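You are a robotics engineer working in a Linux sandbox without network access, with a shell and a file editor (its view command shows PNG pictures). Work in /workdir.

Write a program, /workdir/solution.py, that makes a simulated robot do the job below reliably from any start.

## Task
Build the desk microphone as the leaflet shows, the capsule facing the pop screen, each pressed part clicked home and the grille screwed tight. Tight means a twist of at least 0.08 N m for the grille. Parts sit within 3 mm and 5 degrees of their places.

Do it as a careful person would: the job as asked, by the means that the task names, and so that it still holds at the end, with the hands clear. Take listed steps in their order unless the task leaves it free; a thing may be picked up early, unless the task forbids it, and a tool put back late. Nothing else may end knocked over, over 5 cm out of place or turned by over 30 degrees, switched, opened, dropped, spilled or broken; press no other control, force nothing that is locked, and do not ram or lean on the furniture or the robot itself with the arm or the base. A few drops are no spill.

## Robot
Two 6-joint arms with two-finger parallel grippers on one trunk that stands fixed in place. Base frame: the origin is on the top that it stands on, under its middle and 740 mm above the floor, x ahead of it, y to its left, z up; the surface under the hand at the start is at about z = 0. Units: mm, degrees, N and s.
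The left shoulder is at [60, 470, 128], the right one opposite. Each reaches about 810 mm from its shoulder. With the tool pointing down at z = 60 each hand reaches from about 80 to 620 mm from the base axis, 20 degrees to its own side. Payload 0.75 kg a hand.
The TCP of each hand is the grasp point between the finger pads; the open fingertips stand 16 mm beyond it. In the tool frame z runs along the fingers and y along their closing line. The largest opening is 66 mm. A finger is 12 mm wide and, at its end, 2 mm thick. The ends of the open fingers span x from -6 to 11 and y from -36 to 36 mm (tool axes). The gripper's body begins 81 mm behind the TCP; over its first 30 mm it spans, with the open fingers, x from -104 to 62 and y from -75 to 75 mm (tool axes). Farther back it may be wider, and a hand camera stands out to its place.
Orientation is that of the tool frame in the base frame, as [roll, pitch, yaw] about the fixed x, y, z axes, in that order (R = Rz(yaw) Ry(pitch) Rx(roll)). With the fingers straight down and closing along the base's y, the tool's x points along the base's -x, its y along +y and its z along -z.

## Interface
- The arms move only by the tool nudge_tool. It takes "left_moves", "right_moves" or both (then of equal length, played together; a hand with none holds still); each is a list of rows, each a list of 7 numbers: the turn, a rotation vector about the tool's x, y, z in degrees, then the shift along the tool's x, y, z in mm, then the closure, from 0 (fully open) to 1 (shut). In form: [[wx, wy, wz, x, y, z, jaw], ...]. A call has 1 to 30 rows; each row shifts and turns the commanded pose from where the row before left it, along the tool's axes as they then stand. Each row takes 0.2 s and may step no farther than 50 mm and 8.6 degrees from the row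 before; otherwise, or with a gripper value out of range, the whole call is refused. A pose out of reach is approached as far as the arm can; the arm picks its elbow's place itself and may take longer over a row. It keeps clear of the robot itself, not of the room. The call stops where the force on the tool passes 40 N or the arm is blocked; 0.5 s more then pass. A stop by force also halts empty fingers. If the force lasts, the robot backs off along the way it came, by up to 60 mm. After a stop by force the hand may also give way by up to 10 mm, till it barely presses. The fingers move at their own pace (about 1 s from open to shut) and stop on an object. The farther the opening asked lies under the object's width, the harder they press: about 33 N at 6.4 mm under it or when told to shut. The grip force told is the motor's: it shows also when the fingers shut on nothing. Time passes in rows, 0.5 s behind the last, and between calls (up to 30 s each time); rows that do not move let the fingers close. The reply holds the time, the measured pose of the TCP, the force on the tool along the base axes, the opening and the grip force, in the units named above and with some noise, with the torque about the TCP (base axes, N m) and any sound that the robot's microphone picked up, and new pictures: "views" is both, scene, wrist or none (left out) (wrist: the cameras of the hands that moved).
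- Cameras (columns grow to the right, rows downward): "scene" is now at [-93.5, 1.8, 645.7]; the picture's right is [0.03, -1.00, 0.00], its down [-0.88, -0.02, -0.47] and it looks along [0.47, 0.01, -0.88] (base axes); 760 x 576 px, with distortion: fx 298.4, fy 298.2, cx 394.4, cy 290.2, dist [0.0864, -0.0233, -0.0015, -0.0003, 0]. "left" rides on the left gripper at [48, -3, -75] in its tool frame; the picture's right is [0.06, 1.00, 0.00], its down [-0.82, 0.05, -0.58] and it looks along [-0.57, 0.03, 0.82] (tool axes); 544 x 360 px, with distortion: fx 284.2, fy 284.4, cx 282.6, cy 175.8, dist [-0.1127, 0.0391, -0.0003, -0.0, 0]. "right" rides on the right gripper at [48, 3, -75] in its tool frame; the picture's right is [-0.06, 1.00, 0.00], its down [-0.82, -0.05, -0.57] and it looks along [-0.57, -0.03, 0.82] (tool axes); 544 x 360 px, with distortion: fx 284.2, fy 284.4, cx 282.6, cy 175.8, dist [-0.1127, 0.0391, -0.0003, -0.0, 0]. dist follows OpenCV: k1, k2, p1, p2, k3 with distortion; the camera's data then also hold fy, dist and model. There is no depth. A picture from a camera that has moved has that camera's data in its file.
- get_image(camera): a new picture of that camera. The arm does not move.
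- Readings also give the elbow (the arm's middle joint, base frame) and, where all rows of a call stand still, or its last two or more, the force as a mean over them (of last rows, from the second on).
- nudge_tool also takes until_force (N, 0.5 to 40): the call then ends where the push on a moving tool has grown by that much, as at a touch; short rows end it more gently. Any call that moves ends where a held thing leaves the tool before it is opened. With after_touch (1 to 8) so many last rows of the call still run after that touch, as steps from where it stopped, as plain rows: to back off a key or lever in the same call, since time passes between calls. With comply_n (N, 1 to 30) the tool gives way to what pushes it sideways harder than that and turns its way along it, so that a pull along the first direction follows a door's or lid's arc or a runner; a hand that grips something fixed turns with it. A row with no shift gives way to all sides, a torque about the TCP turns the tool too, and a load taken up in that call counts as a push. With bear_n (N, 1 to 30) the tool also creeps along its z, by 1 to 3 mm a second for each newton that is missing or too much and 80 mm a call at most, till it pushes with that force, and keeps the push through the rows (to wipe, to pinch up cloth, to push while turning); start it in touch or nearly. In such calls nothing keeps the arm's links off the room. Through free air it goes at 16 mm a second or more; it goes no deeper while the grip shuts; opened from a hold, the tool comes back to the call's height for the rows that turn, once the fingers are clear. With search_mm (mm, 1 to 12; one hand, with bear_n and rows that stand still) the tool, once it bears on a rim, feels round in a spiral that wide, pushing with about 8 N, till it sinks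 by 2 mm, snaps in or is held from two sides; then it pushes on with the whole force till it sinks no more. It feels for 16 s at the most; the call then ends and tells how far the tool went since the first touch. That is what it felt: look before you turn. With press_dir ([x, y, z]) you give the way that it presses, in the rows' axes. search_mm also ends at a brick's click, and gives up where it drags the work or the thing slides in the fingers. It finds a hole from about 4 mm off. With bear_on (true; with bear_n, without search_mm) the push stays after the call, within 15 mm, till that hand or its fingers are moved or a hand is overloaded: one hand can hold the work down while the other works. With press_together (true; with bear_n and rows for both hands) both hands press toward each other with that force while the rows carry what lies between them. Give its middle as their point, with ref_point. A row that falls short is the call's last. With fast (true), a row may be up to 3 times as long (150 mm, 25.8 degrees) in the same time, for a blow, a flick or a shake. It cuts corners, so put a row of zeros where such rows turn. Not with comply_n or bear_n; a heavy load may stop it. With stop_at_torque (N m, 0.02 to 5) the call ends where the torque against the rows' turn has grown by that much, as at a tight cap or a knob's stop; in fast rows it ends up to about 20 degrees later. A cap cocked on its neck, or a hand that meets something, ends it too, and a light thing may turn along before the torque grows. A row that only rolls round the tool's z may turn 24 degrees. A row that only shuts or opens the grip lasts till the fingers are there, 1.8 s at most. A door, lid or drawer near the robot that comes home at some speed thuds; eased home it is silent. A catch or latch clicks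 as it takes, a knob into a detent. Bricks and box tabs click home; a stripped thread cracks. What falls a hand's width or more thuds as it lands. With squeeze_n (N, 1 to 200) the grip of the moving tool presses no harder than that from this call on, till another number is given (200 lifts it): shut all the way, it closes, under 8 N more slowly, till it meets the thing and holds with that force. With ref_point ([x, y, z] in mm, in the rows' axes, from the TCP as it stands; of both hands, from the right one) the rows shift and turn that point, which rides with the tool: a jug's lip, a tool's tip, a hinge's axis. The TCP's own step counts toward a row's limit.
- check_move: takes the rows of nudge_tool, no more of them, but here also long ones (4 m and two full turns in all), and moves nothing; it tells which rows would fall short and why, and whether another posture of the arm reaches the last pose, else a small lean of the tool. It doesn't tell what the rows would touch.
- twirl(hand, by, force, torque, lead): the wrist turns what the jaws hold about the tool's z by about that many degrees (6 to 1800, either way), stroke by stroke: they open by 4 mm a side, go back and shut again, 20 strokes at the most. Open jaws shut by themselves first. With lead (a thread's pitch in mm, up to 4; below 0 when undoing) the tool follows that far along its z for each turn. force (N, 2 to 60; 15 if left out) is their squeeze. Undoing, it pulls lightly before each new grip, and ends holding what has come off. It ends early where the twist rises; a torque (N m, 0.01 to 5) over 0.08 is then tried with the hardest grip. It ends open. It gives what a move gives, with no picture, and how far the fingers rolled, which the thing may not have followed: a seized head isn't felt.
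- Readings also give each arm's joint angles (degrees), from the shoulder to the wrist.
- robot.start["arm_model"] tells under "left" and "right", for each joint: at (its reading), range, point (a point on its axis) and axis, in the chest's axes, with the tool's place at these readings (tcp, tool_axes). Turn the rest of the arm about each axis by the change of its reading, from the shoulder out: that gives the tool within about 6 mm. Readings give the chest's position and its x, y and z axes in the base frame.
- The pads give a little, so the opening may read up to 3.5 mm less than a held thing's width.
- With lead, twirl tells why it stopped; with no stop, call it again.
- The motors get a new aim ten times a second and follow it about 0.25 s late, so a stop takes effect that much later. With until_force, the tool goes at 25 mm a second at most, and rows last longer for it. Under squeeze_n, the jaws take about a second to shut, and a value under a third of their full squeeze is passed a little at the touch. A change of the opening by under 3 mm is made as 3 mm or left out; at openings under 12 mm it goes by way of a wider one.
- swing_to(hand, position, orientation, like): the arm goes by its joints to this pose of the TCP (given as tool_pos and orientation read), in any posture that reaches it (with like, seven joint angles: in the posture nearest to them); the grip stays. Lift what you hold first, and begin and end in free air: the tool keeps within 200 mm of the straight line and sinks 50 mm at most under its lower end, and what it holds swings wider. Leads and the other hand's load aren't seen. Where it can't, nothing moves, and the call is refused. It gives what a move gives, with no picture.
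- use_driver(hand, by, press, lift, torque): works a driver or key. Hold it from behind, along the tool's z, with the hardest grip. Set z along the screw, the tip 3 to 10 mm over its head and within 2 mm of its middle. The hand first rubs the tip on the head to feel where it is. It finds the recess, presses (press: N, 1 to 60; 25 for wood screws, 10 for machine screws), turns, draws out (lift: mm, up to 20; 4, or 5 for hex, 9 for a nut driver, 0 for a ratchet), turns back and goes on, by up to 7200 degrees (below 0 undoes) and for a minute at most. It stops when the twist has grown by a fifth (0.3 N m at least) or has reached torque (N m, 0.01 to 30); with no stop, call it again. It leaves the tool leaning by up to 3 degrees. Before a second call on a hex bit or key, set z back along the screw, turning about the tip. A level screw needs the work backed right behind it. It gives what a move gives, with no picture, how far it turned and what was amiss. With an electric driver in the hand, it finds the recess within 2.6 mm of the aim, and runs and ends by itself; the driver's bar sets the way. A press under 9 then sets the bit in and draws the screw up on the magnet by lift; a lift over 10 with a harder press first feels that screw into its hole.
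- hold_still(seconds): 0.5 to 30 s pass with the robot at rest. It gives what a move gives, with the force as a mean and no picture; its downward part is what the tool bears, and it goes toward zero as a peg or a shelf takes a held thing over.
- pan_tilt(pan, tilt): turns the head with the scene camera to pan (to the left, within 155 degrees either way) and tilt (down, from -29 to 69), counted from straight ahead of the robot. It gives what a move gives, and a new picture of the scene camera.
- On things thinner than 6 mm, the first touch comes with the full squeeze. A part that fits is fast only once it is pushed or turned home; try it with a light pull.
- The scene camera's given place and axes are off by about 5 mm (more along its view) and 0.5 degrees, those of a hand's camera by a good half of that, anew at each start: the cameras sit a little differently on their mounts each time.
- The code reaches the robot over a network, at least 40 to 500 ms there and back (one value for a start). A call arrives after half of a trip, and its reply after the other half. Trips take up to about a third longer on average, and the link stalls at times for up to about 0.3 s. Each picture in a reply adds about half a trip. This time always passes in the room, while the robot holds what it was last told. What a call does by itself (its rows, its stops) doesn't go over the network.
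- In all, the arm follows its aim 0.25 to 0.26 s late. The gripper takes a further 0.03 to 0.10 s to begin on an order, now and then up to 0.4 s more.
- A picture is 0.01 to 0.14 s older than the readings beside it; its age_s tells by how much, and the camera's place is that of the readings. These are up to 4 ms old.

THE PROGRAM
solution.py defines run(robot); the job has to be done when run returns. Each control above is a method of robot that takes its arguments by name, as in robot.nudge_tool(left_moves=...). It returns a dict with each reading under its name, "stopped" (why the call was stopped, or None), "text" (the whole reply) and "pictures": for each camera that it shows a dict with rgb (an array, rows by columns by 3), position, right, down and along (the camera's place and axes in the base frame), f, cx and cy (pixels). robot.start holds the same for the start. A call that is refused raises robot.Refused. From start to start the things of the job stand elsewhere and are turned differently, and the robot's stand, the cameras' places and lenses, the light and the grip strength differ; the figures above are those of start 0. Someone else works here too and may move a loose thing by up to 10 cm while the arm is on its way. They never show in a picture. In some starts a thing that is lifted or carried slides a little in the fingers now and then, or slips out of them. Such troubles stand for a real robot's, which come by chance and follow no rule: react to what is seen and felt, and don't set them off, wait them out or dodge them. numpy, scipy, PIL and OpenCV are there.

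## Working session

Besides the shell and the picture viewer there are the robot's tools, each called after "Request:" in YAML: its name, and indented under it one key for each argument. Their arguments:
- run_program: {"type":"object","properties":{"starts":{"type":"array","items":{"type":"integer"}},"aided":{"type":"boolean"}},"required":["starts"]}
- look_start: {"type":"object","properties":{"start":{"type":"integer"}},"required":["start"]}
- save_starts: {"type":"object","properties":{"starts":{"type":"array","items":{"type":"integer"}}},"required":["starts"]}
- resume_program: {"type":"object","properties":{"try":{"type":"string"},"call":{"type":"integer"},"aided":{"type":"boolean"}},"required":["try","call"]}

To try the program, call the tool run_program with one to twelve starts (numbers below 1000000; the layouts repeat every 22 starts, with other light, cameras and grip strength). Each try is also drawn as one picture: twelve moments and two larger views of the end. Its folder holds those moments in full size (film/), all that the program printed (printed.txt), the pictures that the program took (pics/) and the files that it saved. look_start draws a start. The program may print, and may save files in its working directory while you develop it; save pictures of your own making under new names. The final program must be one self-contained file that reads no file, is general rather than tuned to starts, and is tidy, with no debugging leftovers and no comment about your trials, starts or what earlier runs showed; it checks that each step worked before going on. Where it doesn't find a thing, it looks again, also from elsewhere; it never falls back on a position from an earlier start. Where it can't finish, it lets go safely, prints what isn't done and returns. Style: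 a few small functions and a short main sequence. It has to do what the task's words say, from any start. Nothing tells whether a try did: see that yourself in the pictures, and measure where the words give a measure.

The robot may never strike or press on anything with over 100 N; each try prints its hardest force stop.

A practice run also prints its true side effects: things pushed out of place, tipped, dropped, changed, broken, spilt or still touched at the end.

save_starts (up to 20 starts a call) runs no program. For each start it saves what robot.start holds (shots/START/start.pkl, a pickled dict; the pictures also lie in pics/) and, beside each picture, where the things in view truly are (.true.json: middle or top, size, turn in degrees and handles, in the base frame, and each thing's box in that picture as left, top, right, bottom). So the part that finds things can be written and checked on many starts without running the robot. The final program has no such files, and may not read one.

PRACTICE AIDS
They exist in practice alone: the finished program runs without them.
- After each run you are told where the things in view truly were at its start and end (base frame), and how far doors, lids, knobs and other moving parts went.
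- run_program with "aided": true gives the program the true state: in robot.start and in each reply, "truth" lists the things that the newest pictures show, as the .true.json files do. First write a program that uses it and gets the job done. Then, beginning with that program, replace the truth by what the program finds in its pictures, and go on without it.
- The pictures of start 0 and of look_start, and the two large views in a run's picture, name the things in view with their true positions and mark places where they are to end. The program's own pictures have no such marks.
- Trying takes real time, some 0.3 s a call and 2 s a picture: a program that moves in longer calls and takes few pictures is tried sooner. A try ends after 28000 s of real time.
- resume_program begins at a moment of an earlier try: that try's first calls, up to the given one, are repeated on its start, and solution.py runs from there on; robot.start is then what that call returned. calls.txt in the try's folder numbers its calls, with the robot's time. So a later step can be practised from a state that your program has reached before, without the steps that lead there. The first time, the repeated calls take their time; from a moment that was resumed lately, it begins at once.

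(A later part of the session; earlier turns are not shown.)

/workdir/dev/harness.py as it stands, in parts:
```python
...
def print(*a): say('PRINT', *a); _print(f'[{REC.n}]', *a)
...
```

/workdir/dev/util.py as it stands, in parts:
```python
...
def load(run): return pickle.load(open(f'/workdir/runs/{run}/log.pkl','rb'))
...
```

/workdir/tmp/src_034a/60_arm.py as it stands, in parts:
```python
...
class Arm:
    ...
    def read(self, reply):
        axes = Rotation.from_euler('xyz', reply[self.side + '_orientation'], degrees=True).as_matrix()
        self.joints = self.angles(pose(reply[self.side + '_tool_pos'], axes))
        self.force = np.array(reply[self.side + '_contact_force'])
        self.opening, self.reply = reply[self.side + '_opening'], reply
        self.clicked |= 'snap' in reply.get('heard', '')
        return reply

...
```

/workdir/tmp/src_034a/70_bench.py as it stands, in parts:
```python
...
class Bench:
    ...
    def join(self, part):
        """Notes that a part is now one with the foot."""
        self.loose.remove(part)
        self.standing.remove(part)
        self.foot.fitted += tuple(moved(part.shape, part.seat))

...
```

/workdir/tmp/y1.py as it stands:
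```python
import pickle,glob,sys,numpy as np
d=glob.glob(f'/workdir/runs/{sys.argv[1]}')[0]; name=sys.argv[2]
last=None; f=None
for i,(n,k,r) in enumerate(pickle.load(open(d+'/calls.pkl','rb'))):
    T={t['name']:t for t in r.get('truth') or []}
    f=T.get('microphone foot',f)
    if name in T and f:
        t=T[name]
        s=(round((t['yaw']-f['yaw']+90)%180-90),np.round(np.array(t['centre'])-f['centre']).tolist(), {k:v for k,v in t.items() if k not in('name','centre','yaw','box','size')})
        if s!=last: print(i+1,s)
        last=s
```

```bash
cd /workdir; python3 dev/brief.py 036_start71 7 60 | cut -c1-220; python3 tmp/y1.py 036_start71 'capsule deck' | tail -22 | cut -c1-150
```

```text
[399 724] ==== 7 capsule deck
[399 724] LOCATE capsule deck
[402 731] INSPECT capsule deck
[406 737] placed capsule deck [ 241. -159. -0.] lean 0 miss 5
fit137 look deck 0.56 -0.0 -0.0 -0.8 0.0 -0.0 0.0
[406 737] slot 1.5
[408 737] plan 0.4 right w50 tip None tilt 0 0 [ 59. 13. 115. 1. 53. 35.] [ 79. 14. 85. 1. 82. -27.] to [139. -48. 158.]
[408 737] PICK capsule deck
fit138 look deck 0.53 0.0 -0.0 -0.9 -0.2 0.2 0.1
[411 747] slot -2.0
[415 755] grip 0 -> 48.3 33.1
fit139 chec deck 0.50 -0.1 0.2 -0.6 0.3 -0.1 0.2
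[416 756] slot 1.0 /0.51
[416 756] slot 0.5 /0.52
[416 756] slot 1.0 /0.52
[416 756] slot 1.0 /0.53
[416 756] slot 1.0
[417 761] FIT_ON capsule deck
fit144 chec deck 0.48 -0.1 0.1 0.0 -0.0 0.0 0.1
[420 768] slot -1.0 /0.50
[420 768] slot -1.0 /0.50
[420 768] slot -1.0 /0.52
[420 768] slot -1.0 /0.50
[420 768] slot -1.0
fit149 look foot 0.59 -0.1 0.0 -0.0 0.4 0.1 -0.1
fit150 chec deck 0.48 -0.0 0.0 0.0 0.0 -0.0 0.0
[423 775] slot 0.5 /0.49
[423 775] slot -0.5 /0.51
[423 775] slot -0.5 /0.51
[423 775] slot -0.5 /0.52
[423 775] slot -0.5
fit155 look foot 0.57 -0.1 0.0 -0.0 0.1 0.2 0.0
[431 798] press 9.8 settled [-0.38 0.63 -0.19][ 0.1 -0.1 -0. ]
      (0.0,-0.5)6.9/1 (0.1,-0.1)3.5/1 (0.2,0.1)1.6/4 (0.3,0.1)1.4/10 (0.4,0.2)0.8/16 (0.5,0.2)0.7/17 (0.5,0.2)0.6/20 (1.3,-0.1)0.1/22 (1.2,0.0)0.1/28 (1.2,-0.1)0.0/32
fit156 chec deck 0.45 -0.1 0.2 0.0 -0.1 -0.1 0.1
[447 814] slot 0.0 /0.50
[447 814] slot -0.5 /0.51
[447 814] slot 0.0 /0.47
[447 814] slot 0.0 /0.50
[447 814] slot 0.0
fit161 look foot 0.51 -0.1 0.0 0.0 0.3 -0.0 -0.0
[449 820] SOUND snap
fit162 look foot 0.58 -0.1 0.0 0.0 0.1 0.1 0.0
fit163 look deck 0.46 -0.0 -0.0 -0.1 0.4 -0.6 -0.3
[452 824] slot 0.0
[452 824] seated True home False [-0.3 -0.36 0.13 0.76 -0.48 0.3 ]
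[452 824] PUSH_HOME capsule deck
fit164 look foot 0.57 -0.0 0.0 0.0 -0.0 -0.3 0.2
fit165 look deck 0.47 -0.2 -0.0 -0.0 -0.1 -0.0 -0.2
[456 828] slot 0.0
[457 830] grip 0 -> 0.0 25.8
[466 851] press 5.0 settled [ 0.23 -0.25 -0.03][-0.2 0.1 0.1]
      (-0.0,0.1)2.8/2 (0.1,-0.2)1.1/10 (0.1,-0.1)1.1/13 (0.2,-0.1)1.1/17 (0.2,-0.1)1.1/19 (0.1,-0.2)1.1/18 (0.1,-0.2)1.1/22 (0.1,-0.2)1.0/29 (0.2,-0.2)1.0/34
[482 869] PRINT Trying again: the capsule deck does not click.
[482 869] LOCATE capsule deck
[485 875] seated True home False [-0.51 -0.39 0.12 0.77 -0.6 0.07]
[485 875] seated True home False [-0.51 -0.39 0.12 0.77 -0.6 0.07]
[485 875] PUSH_HOME capsule deck
fit166 look foot 0.58 -0.0 0.0 -0.0 -0.1 0.0 0.1
fit167 look deck 0.44 -0.2 -0.0 0.0 0.1 -0.0 -0.2
419 (1, [-1.0, -35.0, 136.0], {'tilt': 0, 'foot_top_z': [161.0, 185.0]})
420 (1, [-1.0, -34.0, 135.0], {'tilt': 0, 'foot_top_z': [160.0, 184.0]})
421 (2, [0.0, -32.0, 126.0], {'tilt': 1, 'foot_top_z': [150.0, 175.0]})
422 (2, [0.0, -34.0, 123.0], {'tilt': 1, 'foot_top_z': [148.0, 173.0]})
424 (2, [0.0, -36.0, 122.0], {'tilt': 2, 'foot_top_z': [146.0, 172.0]})
425 (2, [0.0, -36.0, 119.0], {'tilt': 1, 'foot_top_z': [143.0, 169.0]})
426 (2, [-1.0, -36.0, 119.0], {'tilt': 1, 'foot_top_z': [143.0, 169.0]})
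427 (2, [0.0, -35.0, 121.0], {'tilt': 1, 'foot_top_z': [145.0, 171.0]})
428 (2, [1.0, -35.0, 121.0], {'tilt': 1, 'foot_top_z': [145.0, 171.0]})
429 (2, [-1.0, -35.0, 119.0], {'tilt': 1, 'foot_top_z': [143.0, 169.0]})
431 (2, [0.0, -34.0, 120.0], {'tilt': 1, 'foot_top_z': [144.0, 170.0]})
432 (2, [0.0, -35.0, 117.0], {'tilt': 1, 'foot_top_z': [141.0, 166.0]})
433 (2, [0.0, -35.0, 113.0], {'tilt': 1, 'foot_top_z': [138.0, 163.0]})
434 (2, [0.0, -34.0, 111.0], {'tilt': 1, 'foot_top_z': [136.0, 161.0]})
436 (2, [0.0, -34.0, 111.0], {'tilt': 1, 'foot_top_z': [135.0, 161.0]})
437 (2, [0.0, -34.0, 111.0], {'tilt': 1, 'foot_top_z': [135.0, 160.0]})
439 (2, [1.0, -34.0, 110.0], {'tilt': 1, 'foot_top_z': [135.0, 160.0]})
440 (2, [1.0, -34.0, 110.0], {'tilt': 1, 'foot_top_z': [134.0, 160.0]})
442 (2, [1.0, -35.0, 110.0], {'tilt': 1, 'foot_top_z': [134.0, 160.0]})
443 (2, [1.0, -35.0, 110.0], {'tilt': 1, 'foot_top_z': [135.0, 160.0]})
444 (2, [0.0, -35.0, 110.0], {'tilt': 1, 'foot_top_z': [135.0, 160.0]})
449 (2, [1.0, -35.0, 110.0], {'tilt': 0, 'foot_top_z': [135.0, 159.0]})
```

```bash
cd /workdir && python3 dev/brief.py 036_start70 4 400 | grep -v "^fit" | cut -c1-200 | head -60;  python3 dev/brief.py 036_start74 4 400 | grep -v "^fit" | cut -c1-200 | head -60
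```

```text
[266 458] ==== 4 circuit board
[266 458] LOCATE circuit board
[269 464] INSPECT circuit board
[277 475] placed circuit board [ 208. -266. 6.] lean 0 miss 3
[279 475] plan 7.7 right w12 tip None tilt 15 15 [ 68. -12. 138. -21. 50. 93.] [83. 43. 43. 0. 77. -6.] to [148. 123. 135.]
[279 475] PICK circuit board
[286 490] grip 0 -> 10.9 33.0
[289 494] fit84 <genexpr> rack q=0.55 d [-0.82 1.05 -1.36 -0.6 14.22 0.59] prior [2. 3. 4. 5. 5. 1.] 0.2s
[289 494] fit85 <genexpr> rack q=0.13 d [-0.1 0.19 -0.59 -1.18 0.42 -0.05] prior [2. 3. 4. 5. 5. 1.] 0.2s
[289 494] FIT_ON circuit board
[303 528] press 9.5 settled [ 0.71 -1.46 -1.53][ 0.1 0.2 -0.2]
      (0.0,0.5)7.2/0 (-0.1,1.0)6.2/2 (-0.4,0.7)5.8/-1 (-0.4,0.4)6.0/4 (-0.4,0.4)6.0/-1 (-0.8,0.0)6.0/11
[317 551] press 10.5 settled [ 0.25 -0.21 -0.52][-0.1 0.2 -0.1]
      (0.1,-0.5)7.9/1 (0.2,-0.3)5.6/2 (0.1,-0.3)5.5/2 (0.2,-0.2)5.7/0 (0.3,-0.5)5.9/5 (-0.5,-2.5)6.2/2 (-0.6,-2.8)6.3/2
[335 583] press 10.1 settled [ 0.02 0.35 -0.87][ 0.1 -0.1 -0.2]
      (0.1,-0.9)7.2/2 (0.2,-0.5)6.9/3 (0.1,-1.9)7.2/-1 (1.1,-3.4)7.2/-2 (0.5,-4.0)8.2/-2 (0.3,-4.3)7.1/3 (0.3,-4.3)7.1/12
[353 613] press 10.9 settled [-0.2 0.35 -0.08][ 0.1 0.1 -0.1]
      (-0.1,-0.9)8.4/1 (-0.2,-0.9)6.5/2 (-0.2,-0.9)6.4/3 (0.3,-1.1)5.5/2 (0.3,-1.2)5.5/4 (-0.1,-2.8)6.4/2 (-0.1,-2.4)6.1/4 (-0.1,-2.4)6.1/-0
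[371 645] press 11.2 settled [-0.22 -0.32 0.19][-0. 0.1 -0.2]
      (-0.1,-0.8)8.6/1 (0.8,-0.2)7.0/2 (0.9,-0.3)6.8/1 (1.4,-0.4)6.0/-1 (1.3,-0.4)6.0/5 (0.9,-0.8)6.3/7 (0.6,-3.5)8.1/-2 (0.8,-3.6)7.0/0 (0.8,-3.6)6.9/1
[392 680] press 10.2 settled [-0.56 0.65 -0.77][ 0.1 -0.1 -0. ]
      (-0.3,-0.6)8.0/2 (0.1,-0.4)6.9/1 (-0.5,-2.7)8.7/-3 (0.5,-2.9)7.5/2 (-0.1,-3.3)9.0/-2 (-0.1,-3.7)12.5/-2 (-0.4,-4.6)10.8/1 (-0.2,-4.4)7.1/11 (0.0,-3.8)7.0/12 (0.0,-3.8)7.0/8
[416 720] press 9.5 settled [ 1.15 -0.06 -1.51][0.1 0.1 0.1]
      (0.1,0.4)9.4/2 (0.4,-0.3)9.4/-1 (0.1,-3.1)10.1/-2 (0.4,-3.1)12.7/-1 (0.1,-4.3)9.8/-1 (0.2,-4.2)9.6/11 (0.1,-4.2)9.6/3
[432 748] press 10.4 settled [ 0.12 -0.14 -0.62][-0.1 0.1 -0.1]
      (-0.1,-0.0)9.3/6 (-0.1,0.5)12.8/-2 (1.4,-0.7)19.1/-0 (1.1,-3.7)9.9/1 (0.8,-0.8)9.2/6 (0.5,-1.3)14.5/-2 (0.3,-3.2)13.1/-1 (0.6,-2.2)11.3/-2 (0.9,-1.8)9.3/9 (1.0,-1.4)9.3/11 (0.9,-1.4)9.4/1 (0.9,-
[447 762] PRINT Trying again: the right arm does not reach far enough.
[447 762] LOCATE circuit board
[452 771] plan 90.7 right w10.9 tip 50 tilt 4 52 [ -0. -13. 90. 1. 104. -0.] [ 51. 37. 87. 41. 86. -49.] to [219. -77. 36.]
[452 771] SET_DOWN circuit board
[456 785] press 4 settled [ 0.02 -0.02 -0.64][-0.1 0.1 0.1]
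      (-0.4,-0.3)1.4/2 (-0.3,-0.4)-0.2/3 (-0.6,-0.4)-0.3/4 (-0.6,-0.3)-1.2/9 (-0.6,-0.2)-1.5/11 (-0.9,-0.2)-2.0/12 (-0.6,-0.3)-2.5/15
[469 799] LOCATE circuit board
[472 805] INSPECT circuit board
[480 821] placed circuit board [169. -81. 5.] lean 88 miss 0
[486 835] plan 8.0 right w26 tip 88 tilt 13 13 [64. 26. 97. 11. 62. 59.] [ 79. 15. 115. -5. 61. -9.] to [ 140. -158. 17.]
[486 835] PICK circuit board
[493 852] grip 0 -> 25.0 32.7
[496 856] fit192 <genexpr> rack q=0.30 d [ 0. 0. 0. 0. -0. -0.] prior [2. 3. 4. 5. 5. 1.] 0.0s
[496 856] fit193 <genexpr> rack q=0.30 d [ 0. -0. -0. 0. 0. 0.] prior [2. 3. 4. 5. 5. 1.] 0.0s
[496 856] SET_DOWN circuit board
[500 865] press 4 settled [ 0.01 -0.83 0.19][0.3 0.1 0. ]
      (-0.1,0.3)1.1/3 (-0.1,0.3)0.9/9 (-0.1,0.4)0.6/17
[510 876] LOCATE circuit board
[513 881] INSPECT circuit board
[521 900] placed circuit board [ 140. -211. 5.] lean 88 miss 1
[525 918] plan 3.5 left w26 tip None tilt 33 55 [ 81. 44. 69. 8. 36. -15.] [104. 9. 115. -55. 81. -55.] to [136. 122. 129.]
[525 918] PICK circuit board
[534 937] grip 0 -> 25.0 33.6
[537 941] fit200 <genexpr> rack q=0.54 d [-0.65 -0.76 -0.47 0.43 7.21 -0.33] prior [2. 3. 4. 5. 5. 1.] 0.1s
[537 941] fit201 <genexpr> rack q=0.27 d [ 0.04 -2.41 2.4 0.8 -3.16 -0.2 ] prior [2. 3. 4. 5. 5. 1.] 0.1s
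[537 941] FIT_ON circuit board
[547 969] press 10.9 settled [ 0.23 0.28 -0.07][ 0. 0.2 -0.3]
      (0.1,-0.2)8.4/2 (0.5,-0.6)8.3/6 (0.7,-0.8)8.0/10 (0.9,-0.9)7.9/16
[565 1002] press 11.0 settled [ 0.95 0.1 -0.01][0.1 0.1 0. ]
      (-0.1,-0.0)9.2/3 (0.3,-0.2)9.2/6 (0.3,-0.1)9.1/9 (0.5,-0.2)9.1/14
[579 1025] press 11.5 settled [0.13 0.35 0.45][-0.2 0.1 0. ]
      (0.1,0.7)8.5/3 (1.3,0.1)8.6/9 (1.5,-0.1)8.6/11 (1.5,0.0)8.6/15
[591 1044] press 10.4 settled [ 0.33 0.12 -0.55][-0. 0.1 0.2]
      (-0.2,0.1)8.4/4 (-0.0,0.1)8.3/6 (0.5,0.0)8.4/11 (0.6,-0.0)8.4/16
[254 426] ==== 4 circuit board
[254 426] LOCATE circuit board
[257 432] INSPECT circuit board
[261 438] placed circuit board [ 110. -114. 6.] lean 0 miss 0
[265 444] plan 2.2 left w26 tip None tilt 30 30 [ 82. 32. 79. 15. 41. -33.] [ 60. 7. 104. 26. 83. -119.] to [155. 134. 138.]
[265 444] PICK circuit board
[274 462] grip 0 -> 24.9 32.2
[277 466] fit85 <genexpr> rack q=0.65 d [-0.02 -0.93 0.66 0. -0.22 0.47] prior [2. 3. 4. 5. 5. 1.] 0.1s
[277 466] fit86 <genexpr> rack q=0.25 d [ 0.14 -1.07 0.03 1.26 -5.95 -0.2 ] prior [2. 3. 4. 5. 5. 1.] 0.1s
[277 466] FIT_ON circuit board
[286 485] press 10.2 settled [-0.06 -0.36 -0.84][0. 0.1 0.2]
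      (-0.2,0.2)7.9/2 (-0.1,0.2)7.4/9 (0.2,0.0)7.3/13
[296 499] press 11.5 settled [0.42 0.13 0.53][-0.1 0. 0.1]
      (0.4,-0.9)9.1/1 (0.7,-0.4)5.8/3 (0.7,-0.4)5.8/10 (0.7,-0.5)5.7/17
[313 529] press 10.5 settled [ 0.85 0.79 -0.49][-0.2 0.1 -0.4]
      (0.4,-0.4)7.9/2 (0.1,-0.1)7.2/12 (0.1,-0.2)7.1/14
[325 548] press 11.3 settled [-0.43 -0.11 0.31][-0.1 -0.1 0.2]
      (0.4,-0.3)9.0/2 (0.8,-0.1)6.6/3 (1.3,-0.4)5.6/9 (1.0,-0.8)5.4/16
[339 569] press 11.2 settled [-0.14 -0.11 0.17][-0.1 0.2 0.1]
      (-0.0,0.7)8.3/1 (0.5,0.4)7.1/13 (0.5,0.4)7.1/15
[355 596] press 10.9 settled [-0.18 -0.44 -0.14][-0.1 0. 0. ]
      (-0.1,-0.0)8.6/2 (0.1,0.1)7.7/9 (0.1,0.1)7.7/14
[369 622] press 11.2 settled [-0.35 -0.21 0.17][ 0. -0.1 0. ]
      (0.1,0.2)8.7/2 (-0.5,-0.1)6.1/4 (-0.6,-0.1)5.9/11 (-0.6,-0.1)5.9/14
[382 642] press 11.4 settled [-0.08 0.37 0.38][-0. 0.3 -0. ]
      (-0.1,0.4)9.2/1 (0.0,0.4)8.5/11 (0.0,0.3)8.4/13
[394 660] press 10.6 settled [ 0.11 0.26 -0.36][ 0.1 -0.1 0.1]
      (0.2,-0.3)8.8/6 (0.1,-0.3)8.8/12 (0.2,-0.8)8.7/16
[406 679] press 10.9 settled [ 0.14 -0. -0.11][0.1 0.1 0. ]
      (-0.3,0.4)8.8/2 (-0.0,-0.9)6.8/4 (0.7,-1.3)6.2/3 (0.8,-1.4)6.0/13
[420 701] press 10.3 settled [-0.27 0.18 -0.69][ 0. -0.1 0.1]
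      (-0.1,0.3)8.5/1 (0.1,0.2)7.4/5 (0.1,0.2)7.4/8 (0.0,-0.0)7.4/14
[432 719] press 11.9 settled [ 0.09 -0.03 0.86][ 0. 0.1 -0.1]
      (-0.1,0.4)8.4/2 (-0.1,-0.1)8.0/17 (-0.0,-0.1)8.0/19
[449 748] press 10.9 settled [-0.61 0.08 -0.06][ 0.4 -0.2 0.2]
      (0.3,-0.7)9.1/6 (0.3,-0.7)9.1/12 (0.3,-0.7)9.1/16
[460 764] press 11.5 settled [ 0.02 -0.07 0.52][ 0.1 0. -0.2]
      (0.1,0.3)9.4/4 (0.0,0.2)9.3/15 (-0.0,0.1)9.3/16
[472 773] plan 30.4 left w24.9 tip None tilt 24 24 [ 63. 3. 101. 21. 84. -113.] [ 63. 5. 105. 21. 80. -115.] to [149. 133. 140.]
[472 773] PRINT Trying again: the circuit board does not go onto its seat.
[472 773] LOCATE circuit board
[477 783] plan 0.9 left w24.9 tip None tilt 3 24 [ -1. -14. 90. 1. 104. -1.] [ 88. 1. 109. -27. 73. 103.] to [156. 134. 140.]
[477 783] FIT_ON circuit board
[486 801] press 10.9 settled [-0.06 -0.12 -0.14][-0.1 -0.1 -0.1]
      (-0.2,-0.5)9.1/1 (-0.1,-0.6)7.4/1 (-0.0,-0.8)6.5/3 (-0.2,-1.0)6.2/6 (-0.2,-0.8)6.1/10 (-0.1,-0.7)5.8/16
[504 828] press 10.8 settled [ 0.33 -0.2 -0.21][-0.2 -0.3 0.1]
      (0.2,-0.1)8.4/3 (0.6,-0.2)8.4/13 (0.8,-0.4)8.3/17
[520 857] press 10.9 settled [-0.42 -0.05 -0.1 ][-0.1 -0.1 0.2]
      (0.0,-0.2)8.2/1 (1.5,-0.3)7.6/16 (1.9,-0.2)7.5/17
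[531 874] press 10.2 settled [ 0.33 0.11 -0.82][-0.2 0.1 -0.1]
      (-0.1,-0.1)8.1/1 (-0.3,-1.0)6.1/5 (0.0,-1.0)5.6/8 (0.0,-1.0)3.7/5 (-0.1,-1.1)1.9/5 (-0.2,-1.0)1.2/8 (-0.2,-1.1)1.1/13
[539 881] SOUND snap
      (-0.1,-1.3)0.1/15*
[548 892] seated True home True [ 0.07 -0.74 -0.4 -0.01 -0.01 -0.35]
[548 892] JOINED circuit board {'centre': [152.0, 134.0, 109.0], 'size': [12.0, 26.0, 62.0], 'yaw': 7.0}
```

```bash
cd /workdir && cat > tmp/y3.py <<'E'
import pickle,glob,sys,re,numpy as np
# truth of the board against the cup at each press end
for d in sorted(x for r in sys.argv[1:] for x in glob.glob(f'/workdir/runs/{r}')):
    C=pickle.load(open(d+'/calls.pkl','rb')); L=open(d+'/dev.txt').read()
    if '==== 4' not in L: continue
    L=L[L.index('==== 4'):]; L=L[:L.find('==== 5')].split('\n')
    T={}; S=[]
    for n,k,r in C:
        for t in r.get('truth') or []: T[t['name']]=t
        S.append(dict(T))
    out=[]; prev=None; on=False
    for l in L:
        if ' plan ' in l: out.append('\n   '+' '.join(l.split()[3:11])+':')
        if 'FIT_ON' in l: on=True
        if 'SET_DOWN' in l: on=False
        m=re.match(r'\[(\d+) .*press off \[\s*\S+\s+\S+\s+(\S+?)\s*\]',l)
        if m and on: prev=(int(m[1]),float(m[2]))
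        if 'look foot' in l and prev:
            t=S[prev[0]-1]; b,c,f=t['circuit board'],t['bottom cup'],t['microphone foot']; a=np.radians(f['yaw']); R=np.array([[np.cos(a),np.sin(a)],[-np.sin(a),np.cos(a)]])
            p=R@(np.array(b['centre'][:2])-c['centre'][:2])
            out.append(f"{prev[1]:.1f}[z{b['foot_top_z'][0]-78:.0f} y{(b['yaw']-c['yaw']+90)%180-90:+.0f} t{b['tilt']} {p[0]:+.0f},{p[1]:+.0f}]"); prev=None
    c,f=T['bottom cup'],T['microphone foot']
    print(d[-11:],*out)
E
python3 tmp/y3.py '036_*' '032_*' '028_*' | cut -c1-700
```

```text
028_start14 
   0.6 right w26 tip None tilt 0 0: 0.6[z0 y+0 t1 +0,-1]
028_start18 
   0.2 right w26 tip None tilt 0 0: 6.7[z8 y+0 t2 +0,+0] -1.2[z0 y+0 t0 +0,+0]
028_start20 
   0.4 right w26 tip None tilt 0 0: 0.9[z0 y+0 t0 +0,+0]
028_start28 
   0.6 left w26 tip None tilt 0 0: 1.5[z0 y+0 t1 -0,-1]
028_start29 
   0.3 right w26 tip None tilt 0 0: -0.7[z0 y+0 t3 -1,-0]
028_start30 
   2.2 left w26 tip None tilt 30 30: 10.3[z8 y+0 t1 -1,-1] 0.3[z0 y+0 t3 -2,-1]
028_start31 
   0.3 right w26 tip None tilt 0 0: 0.8[z0 y+0 t1 +0,+0]
028_start32 
   1.5 left w26 tip None tilt 30 30: 7.0[z8 y-1 t0 +2,+0] -1.0[z0 y+1 t3 +1,+0]
028_start41 
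   0.7 right w26 tip None tilt 0 0: 1.3[z0 y-1 t0 +0,+0]
028_start44 
   1.4 right w26 tip None tilt 0 0: 1.1[z0 y+0 t1 +0,+0]
028_start45 
   1.8 right w26 tip None tilt 15 15: 0.1[z0 y+0 t3 -1,-0]
028_start46 
   0.4 right w26 tip None tilt 0 0: 1.0[z0 y+0 t0 +0,+0]
032_start36 
   0.6 right w26 tip None tilt 0 0: 0.2[z0 y+0 t1 +0,+0]
032_start40 
   0.2 right w26 tip None tilt 0 0: 1.4[z0 y+0 t0 +0,+0]
032_start47 
   0.2 right w26 tip None tilt 0 0: 1.1[z0 y+0 t0 +0,+0]
032_start48 
   7.9 right w12 tip None tilt 15 15: 8.8[z6 y+0 t5 +1,-2] 
   90.6 right w10.8 tip 50 tilt 4 50: 
   8.0 right w26 tip 88 tilt 23 23: 
   3.5 left w26 tip None tilt 33 55: -0.7[z0 y-1 t1 +1,+0]
032_start49 
   0.2 right w26 tip None tilt 0 0: -0.6[z0 y+1 t1 +0,+0]
032_start55 
   0.2 right w26 tip None tilt 0 0: -1.2[z0 y+0 t1 +0,+1]
032_start56 
   1.2 right w26 tip None tilt 0 0: -0.8[z0 y+0 t2 +1,-0]
032_start57 
   0.5 right w26 tip None tilt 0 0: -0.1[z0 y+0 t0 +0,+0]
032_start59 
   0.2 right w26 tip None tilt 0 0: 0.2[z0 y+0 t1 +0,+0]
032_start60 
   0.2 right w26 tip None tilt 0 0: 1.1[z0 y+0 t0 +0,+0]
032_start61 
   0.6 right w26 tip None tilt 0 0: -0.6[z0 y+0 t3 -1,-0]
032_start65 
   0.3 right w26 tip None tilt 0 0: 0.8[z0 y+0 t0 +0,+0]
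036_start68 
   0.4 right w26 tip None tilt 0 0: -1.4[z0 y+0 t1 +0,+0]
036_start69 
   0.2 right w26 tip None tilt 0 0: 1.6[z0 y+1 t0 +0,+0]
036_start70 
   7.7 right w12 tip None tilt 15 15: 6.0[z7 y-2 t2 +0,-1] 6.3[z7 y-2 t3 +0,-3] 7.1[z8 y-2 t3 +2,-3] 6.1[z6 y-2 t4 -0,+1] 6.9[z6 y-2 t4 +0,-2] 7.0[z6 y-2 t5 +0,-3] 9.6[z8 y-2 t6 +4,-1] 9.3[z8 y-2 t2 +3,+4] 
   90.7 right w10.9 tip 50 tilt 4 52: 
   8.0 right w26 tip 88 tilt 13 13: 
   3.5 left w26 tip None tilt 33 55: 7.9[z8 y-3 t2 +2,+0] 9.1[z8 y-3 t0 +2,+0] 8.6[z8 y-3 t1 +3,+1] 8.4[z8 y-3 t2 +2,+2] 7.1[z7 y-3 t1 +0,+0] 8.4[z8 y-3 t1 +2,-1] 8.7[z8 y-3 t0 +3,+0] 8.2[z8 y-3 t2 +3,+1] 6.9[z6 y-3 t2 +1,+1] 7.8[z7 y-2 t2 -0,+2] 7.7[z8 y-3 t1 -1,-0] 8.0[z8 y-3 t2 -1,-2] 7.8[z8 y-2 t2 +1,-3] 8.1[z8 y-3 t2 +3,-2] 
   7.9 left w25.0 tip 88 tilt 64 24: 
   3.5 left w26 tip None tilt 33 55: 7.9[z6 y-2 t2 +1,+1] 8.4[z8 y-2 t3 +2,+0] 8.3[z8 y-2 t2 +2,-1] 8.4[z8 y-2 t2 +1,+1] 7.0[z6 y-2 t1 +0,+0] 8.2[z7 y-2 t1 +0,-1] 8.8[z8 y-3 t1 +4,+1] 8.5[z8 y-3 t1 +3,+2] 8.4[z8 y-3 t1 +2,+3] 7.2[z6 y-3 t1 -0,+1] 7.0[z6 y-2 t1 +0,+0] 8.6[z8 y-2 t1 -1,-2] 8.6[z8 y-3 t1 +2,-2] 8.5[z8 y-2 t1 +3,-2] 
   7.9 left w25.0 tip 88 tilt 63 25: 
   3.5 left w26 tip None tilt 33 55: 9.0[z8 y-2 t2 +2,+0] 8.8[z8 y-2 t2 +2,+0] 8.8[z8 y-2 t2 +3,+1] 8.7[z8 y-2 t2 +1,+2] 8.6[z8 y-3 t2 +0,+0] 8.9[z8 y-3 t2 +1,-2] 8.7[z8 y-3 t2 +4,+0]
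036_start71 
   0.2 right w26 tip None tilt 0 0: 6.6[z8 y+0 t1 -1,+0] -0.0[z0 y+0 t0 -1,+0]
036_start74 
   2.2 left w26 tip None tilt 30 30: 7.3[z8 y+2 t0 -1,-1] 5.7[z6 y+2 t0 +0,+0] 7.1[z8 y+2 t0 +1,-0] 5.4[z6 y+2 t0 +0,+0] 7.1[z8 y+2 t0 -2,+0] 7.7[z8 y+2 t4 -1,-2] 5.9[z6 y+2 t1 +0,+0] 8.4[z8 y+2 t1 +0,+2] 8.7[z8 y+2 t1 -1,+2] 6.0[z6 y+2 t3 -2,+0] 7.4[z8 y+2 t3 -4,+1] 8.0[z8 y+2 t1 -3,-2] 9.1[z8 y+2 t1 -1,-3] 9.3[z8 y+2 t1 +1,-2] 
   30.4 left w24.9 tip None tilt 24 24: 
   0.9 left w24.9 tip None tilt 3 24: 5.8[z6 y+2 t1 -0,-1] 8.3[z8 y+0 t1 +0,+0] 7.5[z8 y+1 t2 +2,-0] 0.1[z0 y+1 t2 +0,+0]
036_start75 
   0.3 right w26 tip None tilt 0 0: 0.1[z0 y+1 t0 +0,+0]
036_start76 
   0.8 left w26 tip None tilt 15 15: -0.1[z0 y-1 t2 +1,+0]
036_start79 
   0.5 right w26 tip None tilt 0 0: 0.8[z0 y+0 t0 +0,+0]
036_start80 
   0.6 right w26 tip None tilt 0 0: -1.8[z0 y+0 t1 +0,-1]
036_start81 
   0.2 right w26 tip None tilt 0 0: -0.8[z0 y-1 t1 +0,+0]
036_start82 
   0.2 right w26 tip None tilt 0 0: -1.5[z0 y+0 t1 +0,+0]
036_start84 
   0.2 right w26 tip None tilt 0 0: -0.1[z0 y+0 t1 -1,+0]
```

```bash
cd /workdir && cat > tmp/y4.py <<'E'
import pickle,glob,sys,re,numpy as np
R=[]
for d in sorted(x for r in sys.argv[1:] for x in glob.glob(f'/workdir/runs/{r}')):
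    C=pickle.load(open(d+'/calls.pkl','rb')); L=open(d+'/dev.txt').read()
    T={}; S=[]
    for n,k,r in C:
        for t in r.get('truth') or []: T[t['name']]=t
        S.append(dict(T))
    out=[]
    for k,name in ((3,'bottom cup'),(7,'capsule deck')):
        if f'==== {k+1}' not in L: continue
        l=L[L.index(f'==== {k}'):L.index(f'==== {k+1}')]
        m=re.findall(r'\[(\d+) \d+\]\s+seated True home \w+ \[(.*?)\]',l)[-1]; e=[float(x) for x in m[1].split()]
        t=S[int(m[0])-1]; y=(t[name]['yaw']-t['microphone foot']['yaw']+90)%180-90
        slots=re.findall(r'slot (\S+)',l)[-1]
        out.append(f'{name[-4:]} true {y:+.0f} seen {e[2]:+.1f} ({slots})'); R.append((k,y,e[2]))
    print(d[-11:],*out,sep=' | ')
R=np.array(R)
for k in (3,7):
    a=R[R[:,0]==k]; print(k,a[:,1].std(),(a[:,1]-a[:,2]).std(),np.corrcoef(a[:,1],a[:,2])[0,1])
E
python3 tmp/y4.py '036_*' '032_*' '028_*' '024_*'; python3 dev/brief.py 036_start70 3 40 | cut -c1-200 | grep -v slot
```

```text
024_start14 |  cup true -1 seen -0.3 (0.0) | deck true +3 seen +3.6 (1.0)
024_start15 |  cup true +0 seen +0.0 (0.0) | deck true +0 seen -0.0 (0.0)
024_start16 |  cup true +0 seen +0.6 (0.0) | deck true +0 seen +0.4 (0.0)
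024_start17 |  cup true +0 seen -0.0 (0.0) | deck true +0 seen -0.1 (0.0)
024_start18 |  cup true +1 seen +0.3 (0.0) | deck true +0 seen +0.0 (-1.0)
024_start20 |  cup true +0 seen -0.1 (0.0) | deck true -1 seen -0.8 (0.0)
024_start21 |  cup true +0 seen +0.2 (0.0) | deck true +1 seen +0.8 (0.0)
024_start26 |  cup true +0 seen +0.1 (0.0) | deck true +1 seen -0.4 (1.0)
024_start28 |  cup true +1 seen +0.3 (0.0)
024_start29 |  cup true -1 seen -0.3 (0.0) | deck true +0 seen -0.6 (1.0)
024_start34 |  cup true -1 seen -1.2 (0.0) | deck true +1 seen +0.9 (0.0)
024_start35 |  cup true +0 seen +0.2 (0.5) | deck true +0 seen +1.7 (-1.0)
028_start14 |  cup true +0 seen +0.2 (0.0) | deck true -1 seen +0.3 (1.0)
028_start18 |  cup true +0 seen +0.2 (0.0)
028_start20 |  cup true +0 seen +0.2 (0.0) | deck true +0 seen +0.0 (-0.5)
028_start28 |  cup true +0 seen -0.5 (0.5) | deck true +0 seen +0.8 (1.0)
028_start29 |  cup true +0 seen -0.0 (0.0) | deck true +0 seen -0.3 (-1.0)
028_start30 |  cup true +0 seen -0.3 (-0.5) | deck true +0 seen -0.5 (-0.5)
028_start31 |  cup true +0 seen +0.2 (0.0) | deck true +0 seen -0.7 (-0.5)
028_start32 |  cup true +0 seen +0.1 (0.0) | deck true -1 seen -0.4 (0.0)
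028_start41 |  cup true +1 seen +1.0 (0.0) | deck true +0 seen -0.9 (1.5)
028_start44 |  cup true +0 seen +0.1 (0.0) | deck true +0 seen +0.1 (0.0)
028_start45 |  cup true +0 seen +0.0 (0.0) | deck true +0 seen -0.6 (0.0)
028_start46 |  cup true +0 seen +0.3 (0.0) | deck true +0 seen -0.2 (-0.5)
032_start36 |  cup true +0 seen +0.0 (0.0) | deck true +0 seen -0.8 (-0.5)
032_start40 |  cup true +1 seen +0.5 (0.0) | deck true +0 seen +0.7 (0.5)
032_start47 |  cup true +0 seen -0.1 (0.0) | deck true +1 seen -0.2 (0.0)
032_start48 |  cup true +1 seen +1.2 (0.0) | deck true +0 seen +1.8 (2.0)
032_start49 |  cup true +0 seen +0.2 (0.0) | deck true +0 seen -0.6 (-0.5)
032_start55 |  cup true +0 seen +0.1 (0.0) | deck true +0 seen +0.3 (1.0)
032_start56 |  cup true +0 seen -0.5 (0.0) | deck true +1 seen -0.6 (-1.5)
032_start57 |  cup true +0 seen +0.0 (0.0) | deck true +0 seen +0.7 (1.0)
032_start59 |  cup true +0 seen +0.2 (0.0) | deck true -1 seen -1.6 (0.5)
032_start60 |  cup true +0 seen +0.3 (0.0) | deck true -1 seen -1.2 (0.5)
032_start61 |  cup true +0 seen -0.6 (0.0) | deck true +0 seen -0.6 (-0.5)
032_start65 |  cup true +0 seen +0.3 (0.0) | deck true -1 seen -0.8 (-0.5)
036_start68 |  cup true +0 seen +0.4 (0.0) | deck true -1 seen +0.1 (0.0)
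036_start69 |  cup true +0 seen -0.7 (0.0) | deck true +1 seen +0.2 (-0.5)
036_start70 |  cup true +2 seen +1.2 (-0.5)
036_start71 |  cup true +1 seen +0.4 (0.0)
036_start74 |  cup true -2 seen -2.1 (0.0) | deck true +0 seen +0.2 (0.0)
036_start75 |  cup true +0 seen -0.1 (0.0) | deck true -1 seen -1.5 (-1.0)
036_start76 |  cup true +0 seen +0.2 (0.0) | deck true +0 seen +0.0 (-0.5)
036_start79 |  cup true +0 seen +0.0 (0.0) | deck true +0 seen +0.7 (0.5)
036_start80 |  cup true +0 seen -0.5 (0.0) | deck true +0 seen -0.1 (0.0)
036_start81 |  cup true +1 seen +0.7 (0.0) | deck true +0 seen +0.2 (-0.5)
036_start82 |  cup true +0 seen +0.4 (0.0) | deck true +0 seen -0.9 (-1.0)
036_start84 |  cup true +0 seen +0.3 (0.0) | deck true +1 seen +1.2 (1.0)
3 0.6066758241067098 0.36762274735794026 0.7999330179034299
7 0.7371488518284934 0.7358035187343277 0.6227174025824548
[210 366] ==== 3 bottom cup
[210 366] LOCATE bottom cup
[213 372] INSPECT bottom cup
[217 378] placed bottom cup [320. 54. -0.] lean 0 miss 8
fit62 look cup 0.51 0.0 0.0 0.2 0.0 -0.0 -0.0
[219 378] plan 0.2 left w43 tip None tilt 0 0 [58. 34. 79. -0. 68. -4.] [ 76. 7. 110. -0. 65. -1.] to [149. 119. 86.]
[219 378] PICK bottom cup
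fit63 look cup 0.48 -0.1 -0.0 0.7 0.2 -0.3 0.5
[231 409] grip 0 -> 42.2 33.4
fit64 chec cup 0.50 0.1 0.1 0.1 -0.0 0.5 0.4
[233 414] FIT_ON bottom cup
fit69 chec cup 0.60 -0.2 -0.1 0.0 0.0 0.0 0.3
fit71 look foot 0.64 0.0 -0.0 0.0 0.0 0.4 -0.2
fit72 chec cup 0.61 -0.0 -0.0 0.0 0.0 0.0 0.0
fit74 look foot 0.59 0.0 -0.1 -0.0 0.3 -0.1 -0.0
[243 434] press 16.8 settled [ 0.03 0.19 -0.19][-0.1 0. -0. ]
      (0.2,0.1)14.8/2 (-0.1,0.5)12.9/2 (-0.1,-0.1)11.1/1 (-0.4,-0.1)8.6/2 (-0.1,-0.1)5.7/0 (-0.1,-0.0)3.8/2 (-0.0,-0.1)1.9/0 (0.1,-0.5)1.7/8 (0.2,-0.6)1.5/12 (0.1,-0.6)0.9/16 (0.3,-0.6)0.8/16 (0.4,-0.
[257 447] SOUND snap
      (0.1,-0.3)-1.8/23*
fit75 chec cup 0.30 0.3 0.1 0.0 0.1 -0.3 0.3
fit77 look foot 0.59 0.0 -0.0 0.0 -0.1 -0.0 -0.1
fit78 look foot 0.65 0.0 -0.0 -0.0 -0.1 -0.1 -0.1
fit79 look cup 0.62 -0.1 -0.1 0.1 0.1 -0.2 0.2
[266 458] seated True home True [-0.07 -0.28 1.19 0.14 -0.2 0.86]
[266 458] JOINED bottom cup {'centre': [141.0, 121.0, 73.0], 'size': [50.0, 50.0, 26.0], 'yaw': -179.0}
```

```bash
cd /workdir && awk '/^\[4(1[6-9]|2[0-2]|3[2-9]|4[0-7]) /' runs/036_start70/dev.txt | grep -v "fit[0-9]" | cut -c1-330 | head -34; python3 - <<'E'
import pickle,numpy as np
C=pickle.load(open('/workdir/runs/036_start70/calls.pkl','rb'))
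for i in range(430,440):
    n,k,r=C[i]; print(i+1,np.round(k['right_moves'],1).tolist(),r['right_joint angles'],r['right_tool_pos'])
print(C[434][2]['text'][:1500])
E
```

```text
[416 720]       settle off [ 1.15 -0.06 -1.51] rot [0.1 0.1 0.1] F [0.6 8.  0.8] op 10.9
[416 720]     press 9.5
[417 721]       press off [0.1  0.39 9.45] rot [ 0.  -0.2  0. ] F [0.8 7.7 2.1] op 10.9
[418 722]       press off [ 0.36 -0.32  9.44] rot [ 0.1 -0.2  0. ] F [-0.2 -3.  -1.4] op 10.9
[419 723]       press off [ 0.06 -3.08 10.14] rot [-0.   0.3  0. ] F [-1.1 -5.9 -1.8] op 10.9
[420 724]       press off [ 0.36 -3.09 12.72] rot [0.1 0.2 0. ] F [-1.  -5.3 -0.8] op 10.9
[421 725]       press off [ 0.12 -4.27  9.83] rot [-0.   0.8 -0. ] F [-1.8 -5.7 -1.4] op 10.9
[422 726]       press off [ 0.2  -4.18  9.57] rot [-0.   0.4  0.1] F [-0.5  0.8 11.2] op 10.9
[432 748]       settle off [ 0.12 -0.14 -0.62] rot [-0.1  0.1 -0.1] F [1.1 4.4 0.5] op 10.9
[432 748]     press 10.4
[433 749]       press off [-0.15 -0.    9.35] rot [-0.  -0.2  0.1] F [1.7 4.2 5.7] op 10.9
[434 750]       press off [-0.11  0.49 12.81] rot [ 0.  -0.5  0. ] F [-0.8 -4.2 -2.3] op 10.9
[435 751]       press off [ 1.39 -0.73 19.07] rot [ 0.3 -0.5 -0. ] F [-0.6 -2.9 -0.4] op 10.9
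[436 752]       press off [ 1.06 -3.69  9.91] rot [ 0.2  0.9 -0. ] F [0.4 1.6 0.8] op 10.9
[437 753]       press off [ 0.79 -0.83  9.24] rot [ 0.1 -0.2  0.1] F [-0.8  3.6  5.8] op 10.9
[438 754]       press off [ 0.5  -1.31 14.51] rot [ 0.1 -0.4  0.2] F [-0.5 -5.5 -1.7] op 10.9
[439 754]       press off [ 0.35 -3.18 13.14] rot [0.  0.3 0.1] F [-1.  -5.4 -0.8] op 10.9
[440 755]       press off [ 0.6  -2.2  11.34] rot [0.  0.3 0.1] F [-1.1 -5.4 -2.1] op 10.9
[441 756]       press off [ 0.89 -1.81  9.33] rot [0.  0.3 0.1] F [0.4 1.4 9.3] op 10.9
[442 758]       press off [ 0.97 -1.43  9.27] rot [0.1 0.  0.2] F [ 0.4  1.8 10.8] op 10.9
[443 758]       press off [ 0.88 -1.42  9.39] rot [ 0.  -0.   0.2] F [ 0.2 -5.2  0.9] op 10.9
[444 759]       press off [ 0.87 -1.52  9.29] rot [ 0.  -0.   0.2] F [ 0.5  3.7 15.8] op 10.9
[447 762] PRINT Trying again: the right arm does not reach far enough.
[447 762]  LOCATE circuit board
431 [[-0.5, 1.2, -0.3, 1.9, 4.9, 13.0, 1.0], [0.1, 0.7, 0.5, 2.5, 0.7, -5.3, 1.0], [0.0, -0.0, 0.0, 0.0, 0.0, 0.0, 1.0], [0.4, -1.9, -0.1, -3.1, -5.0, -18.3, 1.0], [0.0, 0.0, -0.1, -0.5, -0.1, 4.6, 1.0], [0.0, 0.0, -0.1, -0.1, -0.0, 3.3, 1.0], [0.0, 0.0, -0.0, 0.0, -0.0, 1.4, 1.0], [-0.0, -0.0, -0.0, 0.0, 0.0, 0.0, 1.0]] [82.8, 53.7, 0.0, 20.4, 0.0, 93.2, -5.1] [136.5, 134.6, 144.6]
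432 [[-0.4, 1.0, 0.0, 2.8, 5.2, 13.6, 1.0], [-0.1, 0.9, 0.1, 2.0, 0.1, -5.4, 1.0], [0.0, 0.0, 0.0, 0.0, 0.0, 0.0, 1.0], [0.4, -1.9, -0.1, -3.1, -5.0, -18.3, 1.0], [0.0, 0.0, -0.1, -0.8, -0.1, 4.6, 1.0], [0.0, 0.0, -0.1, -0.3, -0.1, 3.3, 1.0], [0.0, 0.0, -0.0, -0.1, -0.0, 1.4, 1.0], [0.0, -0.0, -0.0, -0.0, -0.0, 0.0, 1.0]] [82.7, 55.2, 0.0, 17.3, 0.1, 95.0, -5.5] [136.8, 135.1, 145.5]
433 [[-0.0, 0.0, 0.0, 0.6, 0.1, 2.4, 1.0]] [82.7, 53.7, 0.0, 20.6, 0.1, 93.0, -5.5] [136.7, 134.9, 144.5]
434 [[-0.0, 0.0, -0.0, 0.1, 0.0, 0.5, 1.0]] [82.7, 53.7, 0.0, 20.0, 0.1, 93.4, -5.5] [136.7, 135.1, 148.0]
435 [[-0.0, 0.8, 0.0, 1.1, 0.0, 2.7, 1.0]] [82.7, 55.7, 0.0, 14.6, -0.2, 96.7, -5.6] [137.9, 133.9, 154.3]
436 [[-0.1, 0.8, 0.0, 2.4, 0.2, 0.2, 1.0]] [82.7, 56.1, 0.0, 15.4, -0.2, 96.8, -5.6] [137.8, 132.3, 144.9]
437 [[0.1, -1.5, -0.0, -3.0, -0.1, -0.6, 1.0]] [82.7, 53.2, 0.0, 21.5, 0.0, 92.6, -5.6] [137.6, 134.1, 144.4]
438 [[-0.0, 0.8, 0.0, 1.5, 0.1, 3.8, 1.0]] [82.7, 53.1, 0.0, 20.6, 0.1, 93.3, -5.6] [137.3, 133.4, 149.7]
439 [[-0.0, 0.8, 0.0, 1.0, 0.0, 1.0, 1.0]] [82.6, 54.1, 0.0, 18.9, 0.1, 94.7, -5.6] [137.3, 132.2, 148.2]
440 [[0.0, -0.0, -0.0, -0.1, -0.0, 1.3, 1.0]] [82.6, 55.0, 0.0, 17.5, 0.1, 95.3, -5.6] [137.5, 133.2, 146.4]
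time: 750.7
left_tool_pos: [330.6, 472.9, 309.2]
left_orientation: [-178.3, 0.5, -179.5]
left_contact_force: [0.2, 0.1, -0.2]
left_moment: [0.0, -0.03, -0.02]
left_opening: 65.9
left_grasp_force: 0.1
left_joint angles: [-1.9, -15.2, 0.0, 90.6, 1.8, 104.2, -1.0]
left_elbow: [38.9, 469.0, 433.0]
right_tool_pos: [137.9, 133.9, 154.3]
right_orientation: [-178.6, 13.0, -91.6]
right_contact_force: [-0.6, -2.9, -0.4]
right_moment: [0.1, -0.01, -0.05]
right_opening: 10.9
right_grasp_force: 32.7
right_joint angles: [82.7, 55.7, 0.0, 14.6, -0.2, 96.7, -5.6]
right_elbow: [96.1, -191.1, 248.0]
right joints allow a turn about the tool's z of: [180.0, -170.0]
chest position: [-0.1, -0.3, 128.0]
chest axes: [[1.0, 0.0, 0.0], [0.0, 1.0, 0.0], [0.0, 0.0, 1.0]]
head pan, tilt: [0.0, 68.8]
```

```bash
cd /workdir && python3 dev/brief.py 036_start84 8 14 | cut -c1-200; grep -n "survey" runs/036_start84/dev.txt | head -12 | cut -c1-260; python3 dev/brief.py 036_start84 1 60 | grep -v "^fit" | cut -c1-160 | head -40; ls runs/036_start84/heads
```

```text
[521 958] ==== 8 capsule
[521 958] LOCATE capsule
[524 964] INSPECT capsule
[528 969] placed capsule [ 196. -423. 6.] lean 90 miss 1
fit149 look capsule 0.49 -0.3 0.0 -0.0 -0.0 -0.1 0.0
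[531 969] PRINT Trying again: no hand can take the capsule further.
[531 969] LOCATE capsule
[534 986] INSPECT capsule
[538 990] placed capsule [ 196. -423. 6.] lean 90 miss 1
fit150 look capsule 0.48 -0.0 0.0 -0.0 -0.0 0.0 0.0
[541 990] PRINT Trying again: no hand can take the capsule further.
[541 990] LOCATE capsule
[544 1006] INSPECT capsule
[548 1014] placed capsule [ 195. -424. 6.] lean 90 miss 1
25:[3 9]   survey foot:0.58/1 leaflet:0.45/20 rack:0.51/5 screen:0.71/9 sleeve:0.53/2 deck:0.51/4 band:0.65/2 board:0.34/11 damper:0.64/2 capsule:0.49/5 knob:0.59/4 grille:0.39/4 cup:0.40/0 tube:0.33/268!!
56:[32 82]   survey foot:0.56/3 leaflet:0.46/21 rack:0.51/4 screen:0.71/8 sleeve:0.52/2 deck:0.52/4 band:0.65/3 board:0.28/4 damper:0.64/3 capsule:0.47/6 knob:0.58/4 grille:0.38/7 cup:0.41/2 tube:0.31/272!!
60:[33 96]   survey foot:0.56/3 leaflet:0.45/21 rack:0.52/4 screen:0.71/8 sleeve:0.52/2 deck:0.53/4 band:0.65/3 board:0.27/4 damper:0.64/3 capsule:0.46/6 knob:0.58/4 grille:0.38/7 cup:0.40/2 tube:0.30/272!!
118:[96 193]   survey foot:0.49/2 leaflet:0.45/21 rack:0.51/4 screen:0.71/8 sleeve:0.52/2 deck:0.50/4 band:0.65/3 board:0.28/4 damper:0.65/3 capsule:0.46/6 grille:0.38/7 cup:0.39/2 tube:0.32/272!!
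135:[112 236]   survey foot:0.49/2 leaflet:0.45/21 rack:0.51/4 screen:0.71/8 sleeve:0.53/2 deck:0.50/4 band:0.65/3 board:0.28/4 damper:0.64/3 capsule:0.46/6 grille:0.37/7 cup:0.40/2 tube:0.21/449!!
162:[130 292]   survey foot:0.49/2 leaflet:0.47/21 rack:0.49/4 screen:0.71/8 sleeve:0.51/2 deck:0.49/4 band:0.64/3 board:0.27/4 damper:0.66/3 capsule:0.48/6 grille:0.38/7 cup:0.40/2 tube:0.28/248!!
184:[147 334]   survey foot:0.48/2 leaflet:0.45/21 rack:0.52/4 screen:0.71/8 sleeve:0.51/2 deck:0.47/4 band:0.63/3 board:0.29/4 damper:0.65/3 capsule:0.48/6 grille:0.38/7 cup:0.39/2 tube:0.29/5
235:[199 412]   survey foot:0.47/2 leaflet:0.48/21 rack:0.52/4 screen:0.71/8 sleeve:0.52/2 deck:0.48/4 band:0.64/3 board:0.31/4 damper:0.64/3 capsule:0.47/6 grille:0.37/7 cup:0.37/2
289:[255 499]   survey foot:0.40/2 leaflet:0.48/21 rack:0.52/4 screen:0.71/8 sleeve:0.51/2 deck:0.49/4 band:0.64/3 board:0.34/4 capsule:0.48/6 grille:0.37/7 cup:0.37/2
365:[312 594]   survey foot:0.41/2 leaflet:0.48/21 rack:0.52/4 screen:0.72/8 sleeve:0.52/2 deck:0.48/4 band:0.64/3 board:0.34/4 capsule:0.47/6 grille:0.37/7
421:[367 680]   survey foot:0.38/2 leaflet:0.47/21 rack:0.56/4 screen:0.71/8 sleeve:0.51/2 deck:0.49/4 band:0.64/3 capsule:0.46/6 grille:0.37/7
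475:[422 776]   survey foot:0.38/2 leaflet:0.44/21 rack:0.57/4 screen:0.72/8 sleeve:0.52/2 deck:0.47/4 capsule:0.47/6 grille:0.37/7
[93 186] ==== 1 stem tube
[93 186] LOCATE stem tube
[96 193] INSPECT stem tube
[108 219] PRINT Trying again: the stem tube is not where it seemed to be.
[108 219] LOCATE stem tube
[112 236] INSPECT stem tube
[124 265] PRINT Trying again: the stem tube is not where it seemed to be.
[124 265] LOCATE stem tube
[130 292] INSPECT stem tube
[142 314] PRINT Trying again: the stem tube is not where it seemed to be.
[142 314] LOCATE stem tube
[147 334] INSPECT stem tube
[151 342] placed stem tube [ 42. -101. 0.] lean 0 miss 2
[153 342] plan 0.1 right w22 tip None tilt 0 0 [ 92. 14. 113. 2. 52. 8.] [75. 21. 98. 2. 60. -5.] to [167. -55. 44.]
[153 342] PICK stem tube
[161 361] grip 0 -> 20.9 31.1
[163 364] FIT_ON stem tube
[172 380] press 58.9 settled [ 0.19 0.21 -0.11][ 0. 0. -0.1]
      (0.3,0.5)56.5/0 (-0.1,0.4)53.8/1 (0.2,0.5)49.8/1 (0.1,0.7)44.6/2 (-0.3,-0.1)38.5/2 (0.1,0.0)31.9/1 (-0.1,0.1)26.1/1 (-0.2,0.0)19.8/1 (-0.1,-0.2)12.9/2 (-0
[196 405] seated True home False [ 0.78 -0.35 0.55 -0.38 0.39 0.35]
[196 405] JOINED stem tube {'centre': [167.0, -58.0, 33.0], 'size': [22.0, 22.0, 29.0], 'yaw': 117.0}
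0003.jpg
0032.jpg
0033.jpg
0096.jpg
0111.jpg
0127.jpg
0145.jpg
0199.jpg
0255.jpg
0312.jpg
0367.jpg
0422.jpg
0468.jpg
0524.jpg
0534.jpg
0544.jpg
0554.jpg
0564.jpg
0574.jpg
0584.jpg
0594.jpg
0604.jpg
0614.jpg
0624.jpg
0634.jpg
```

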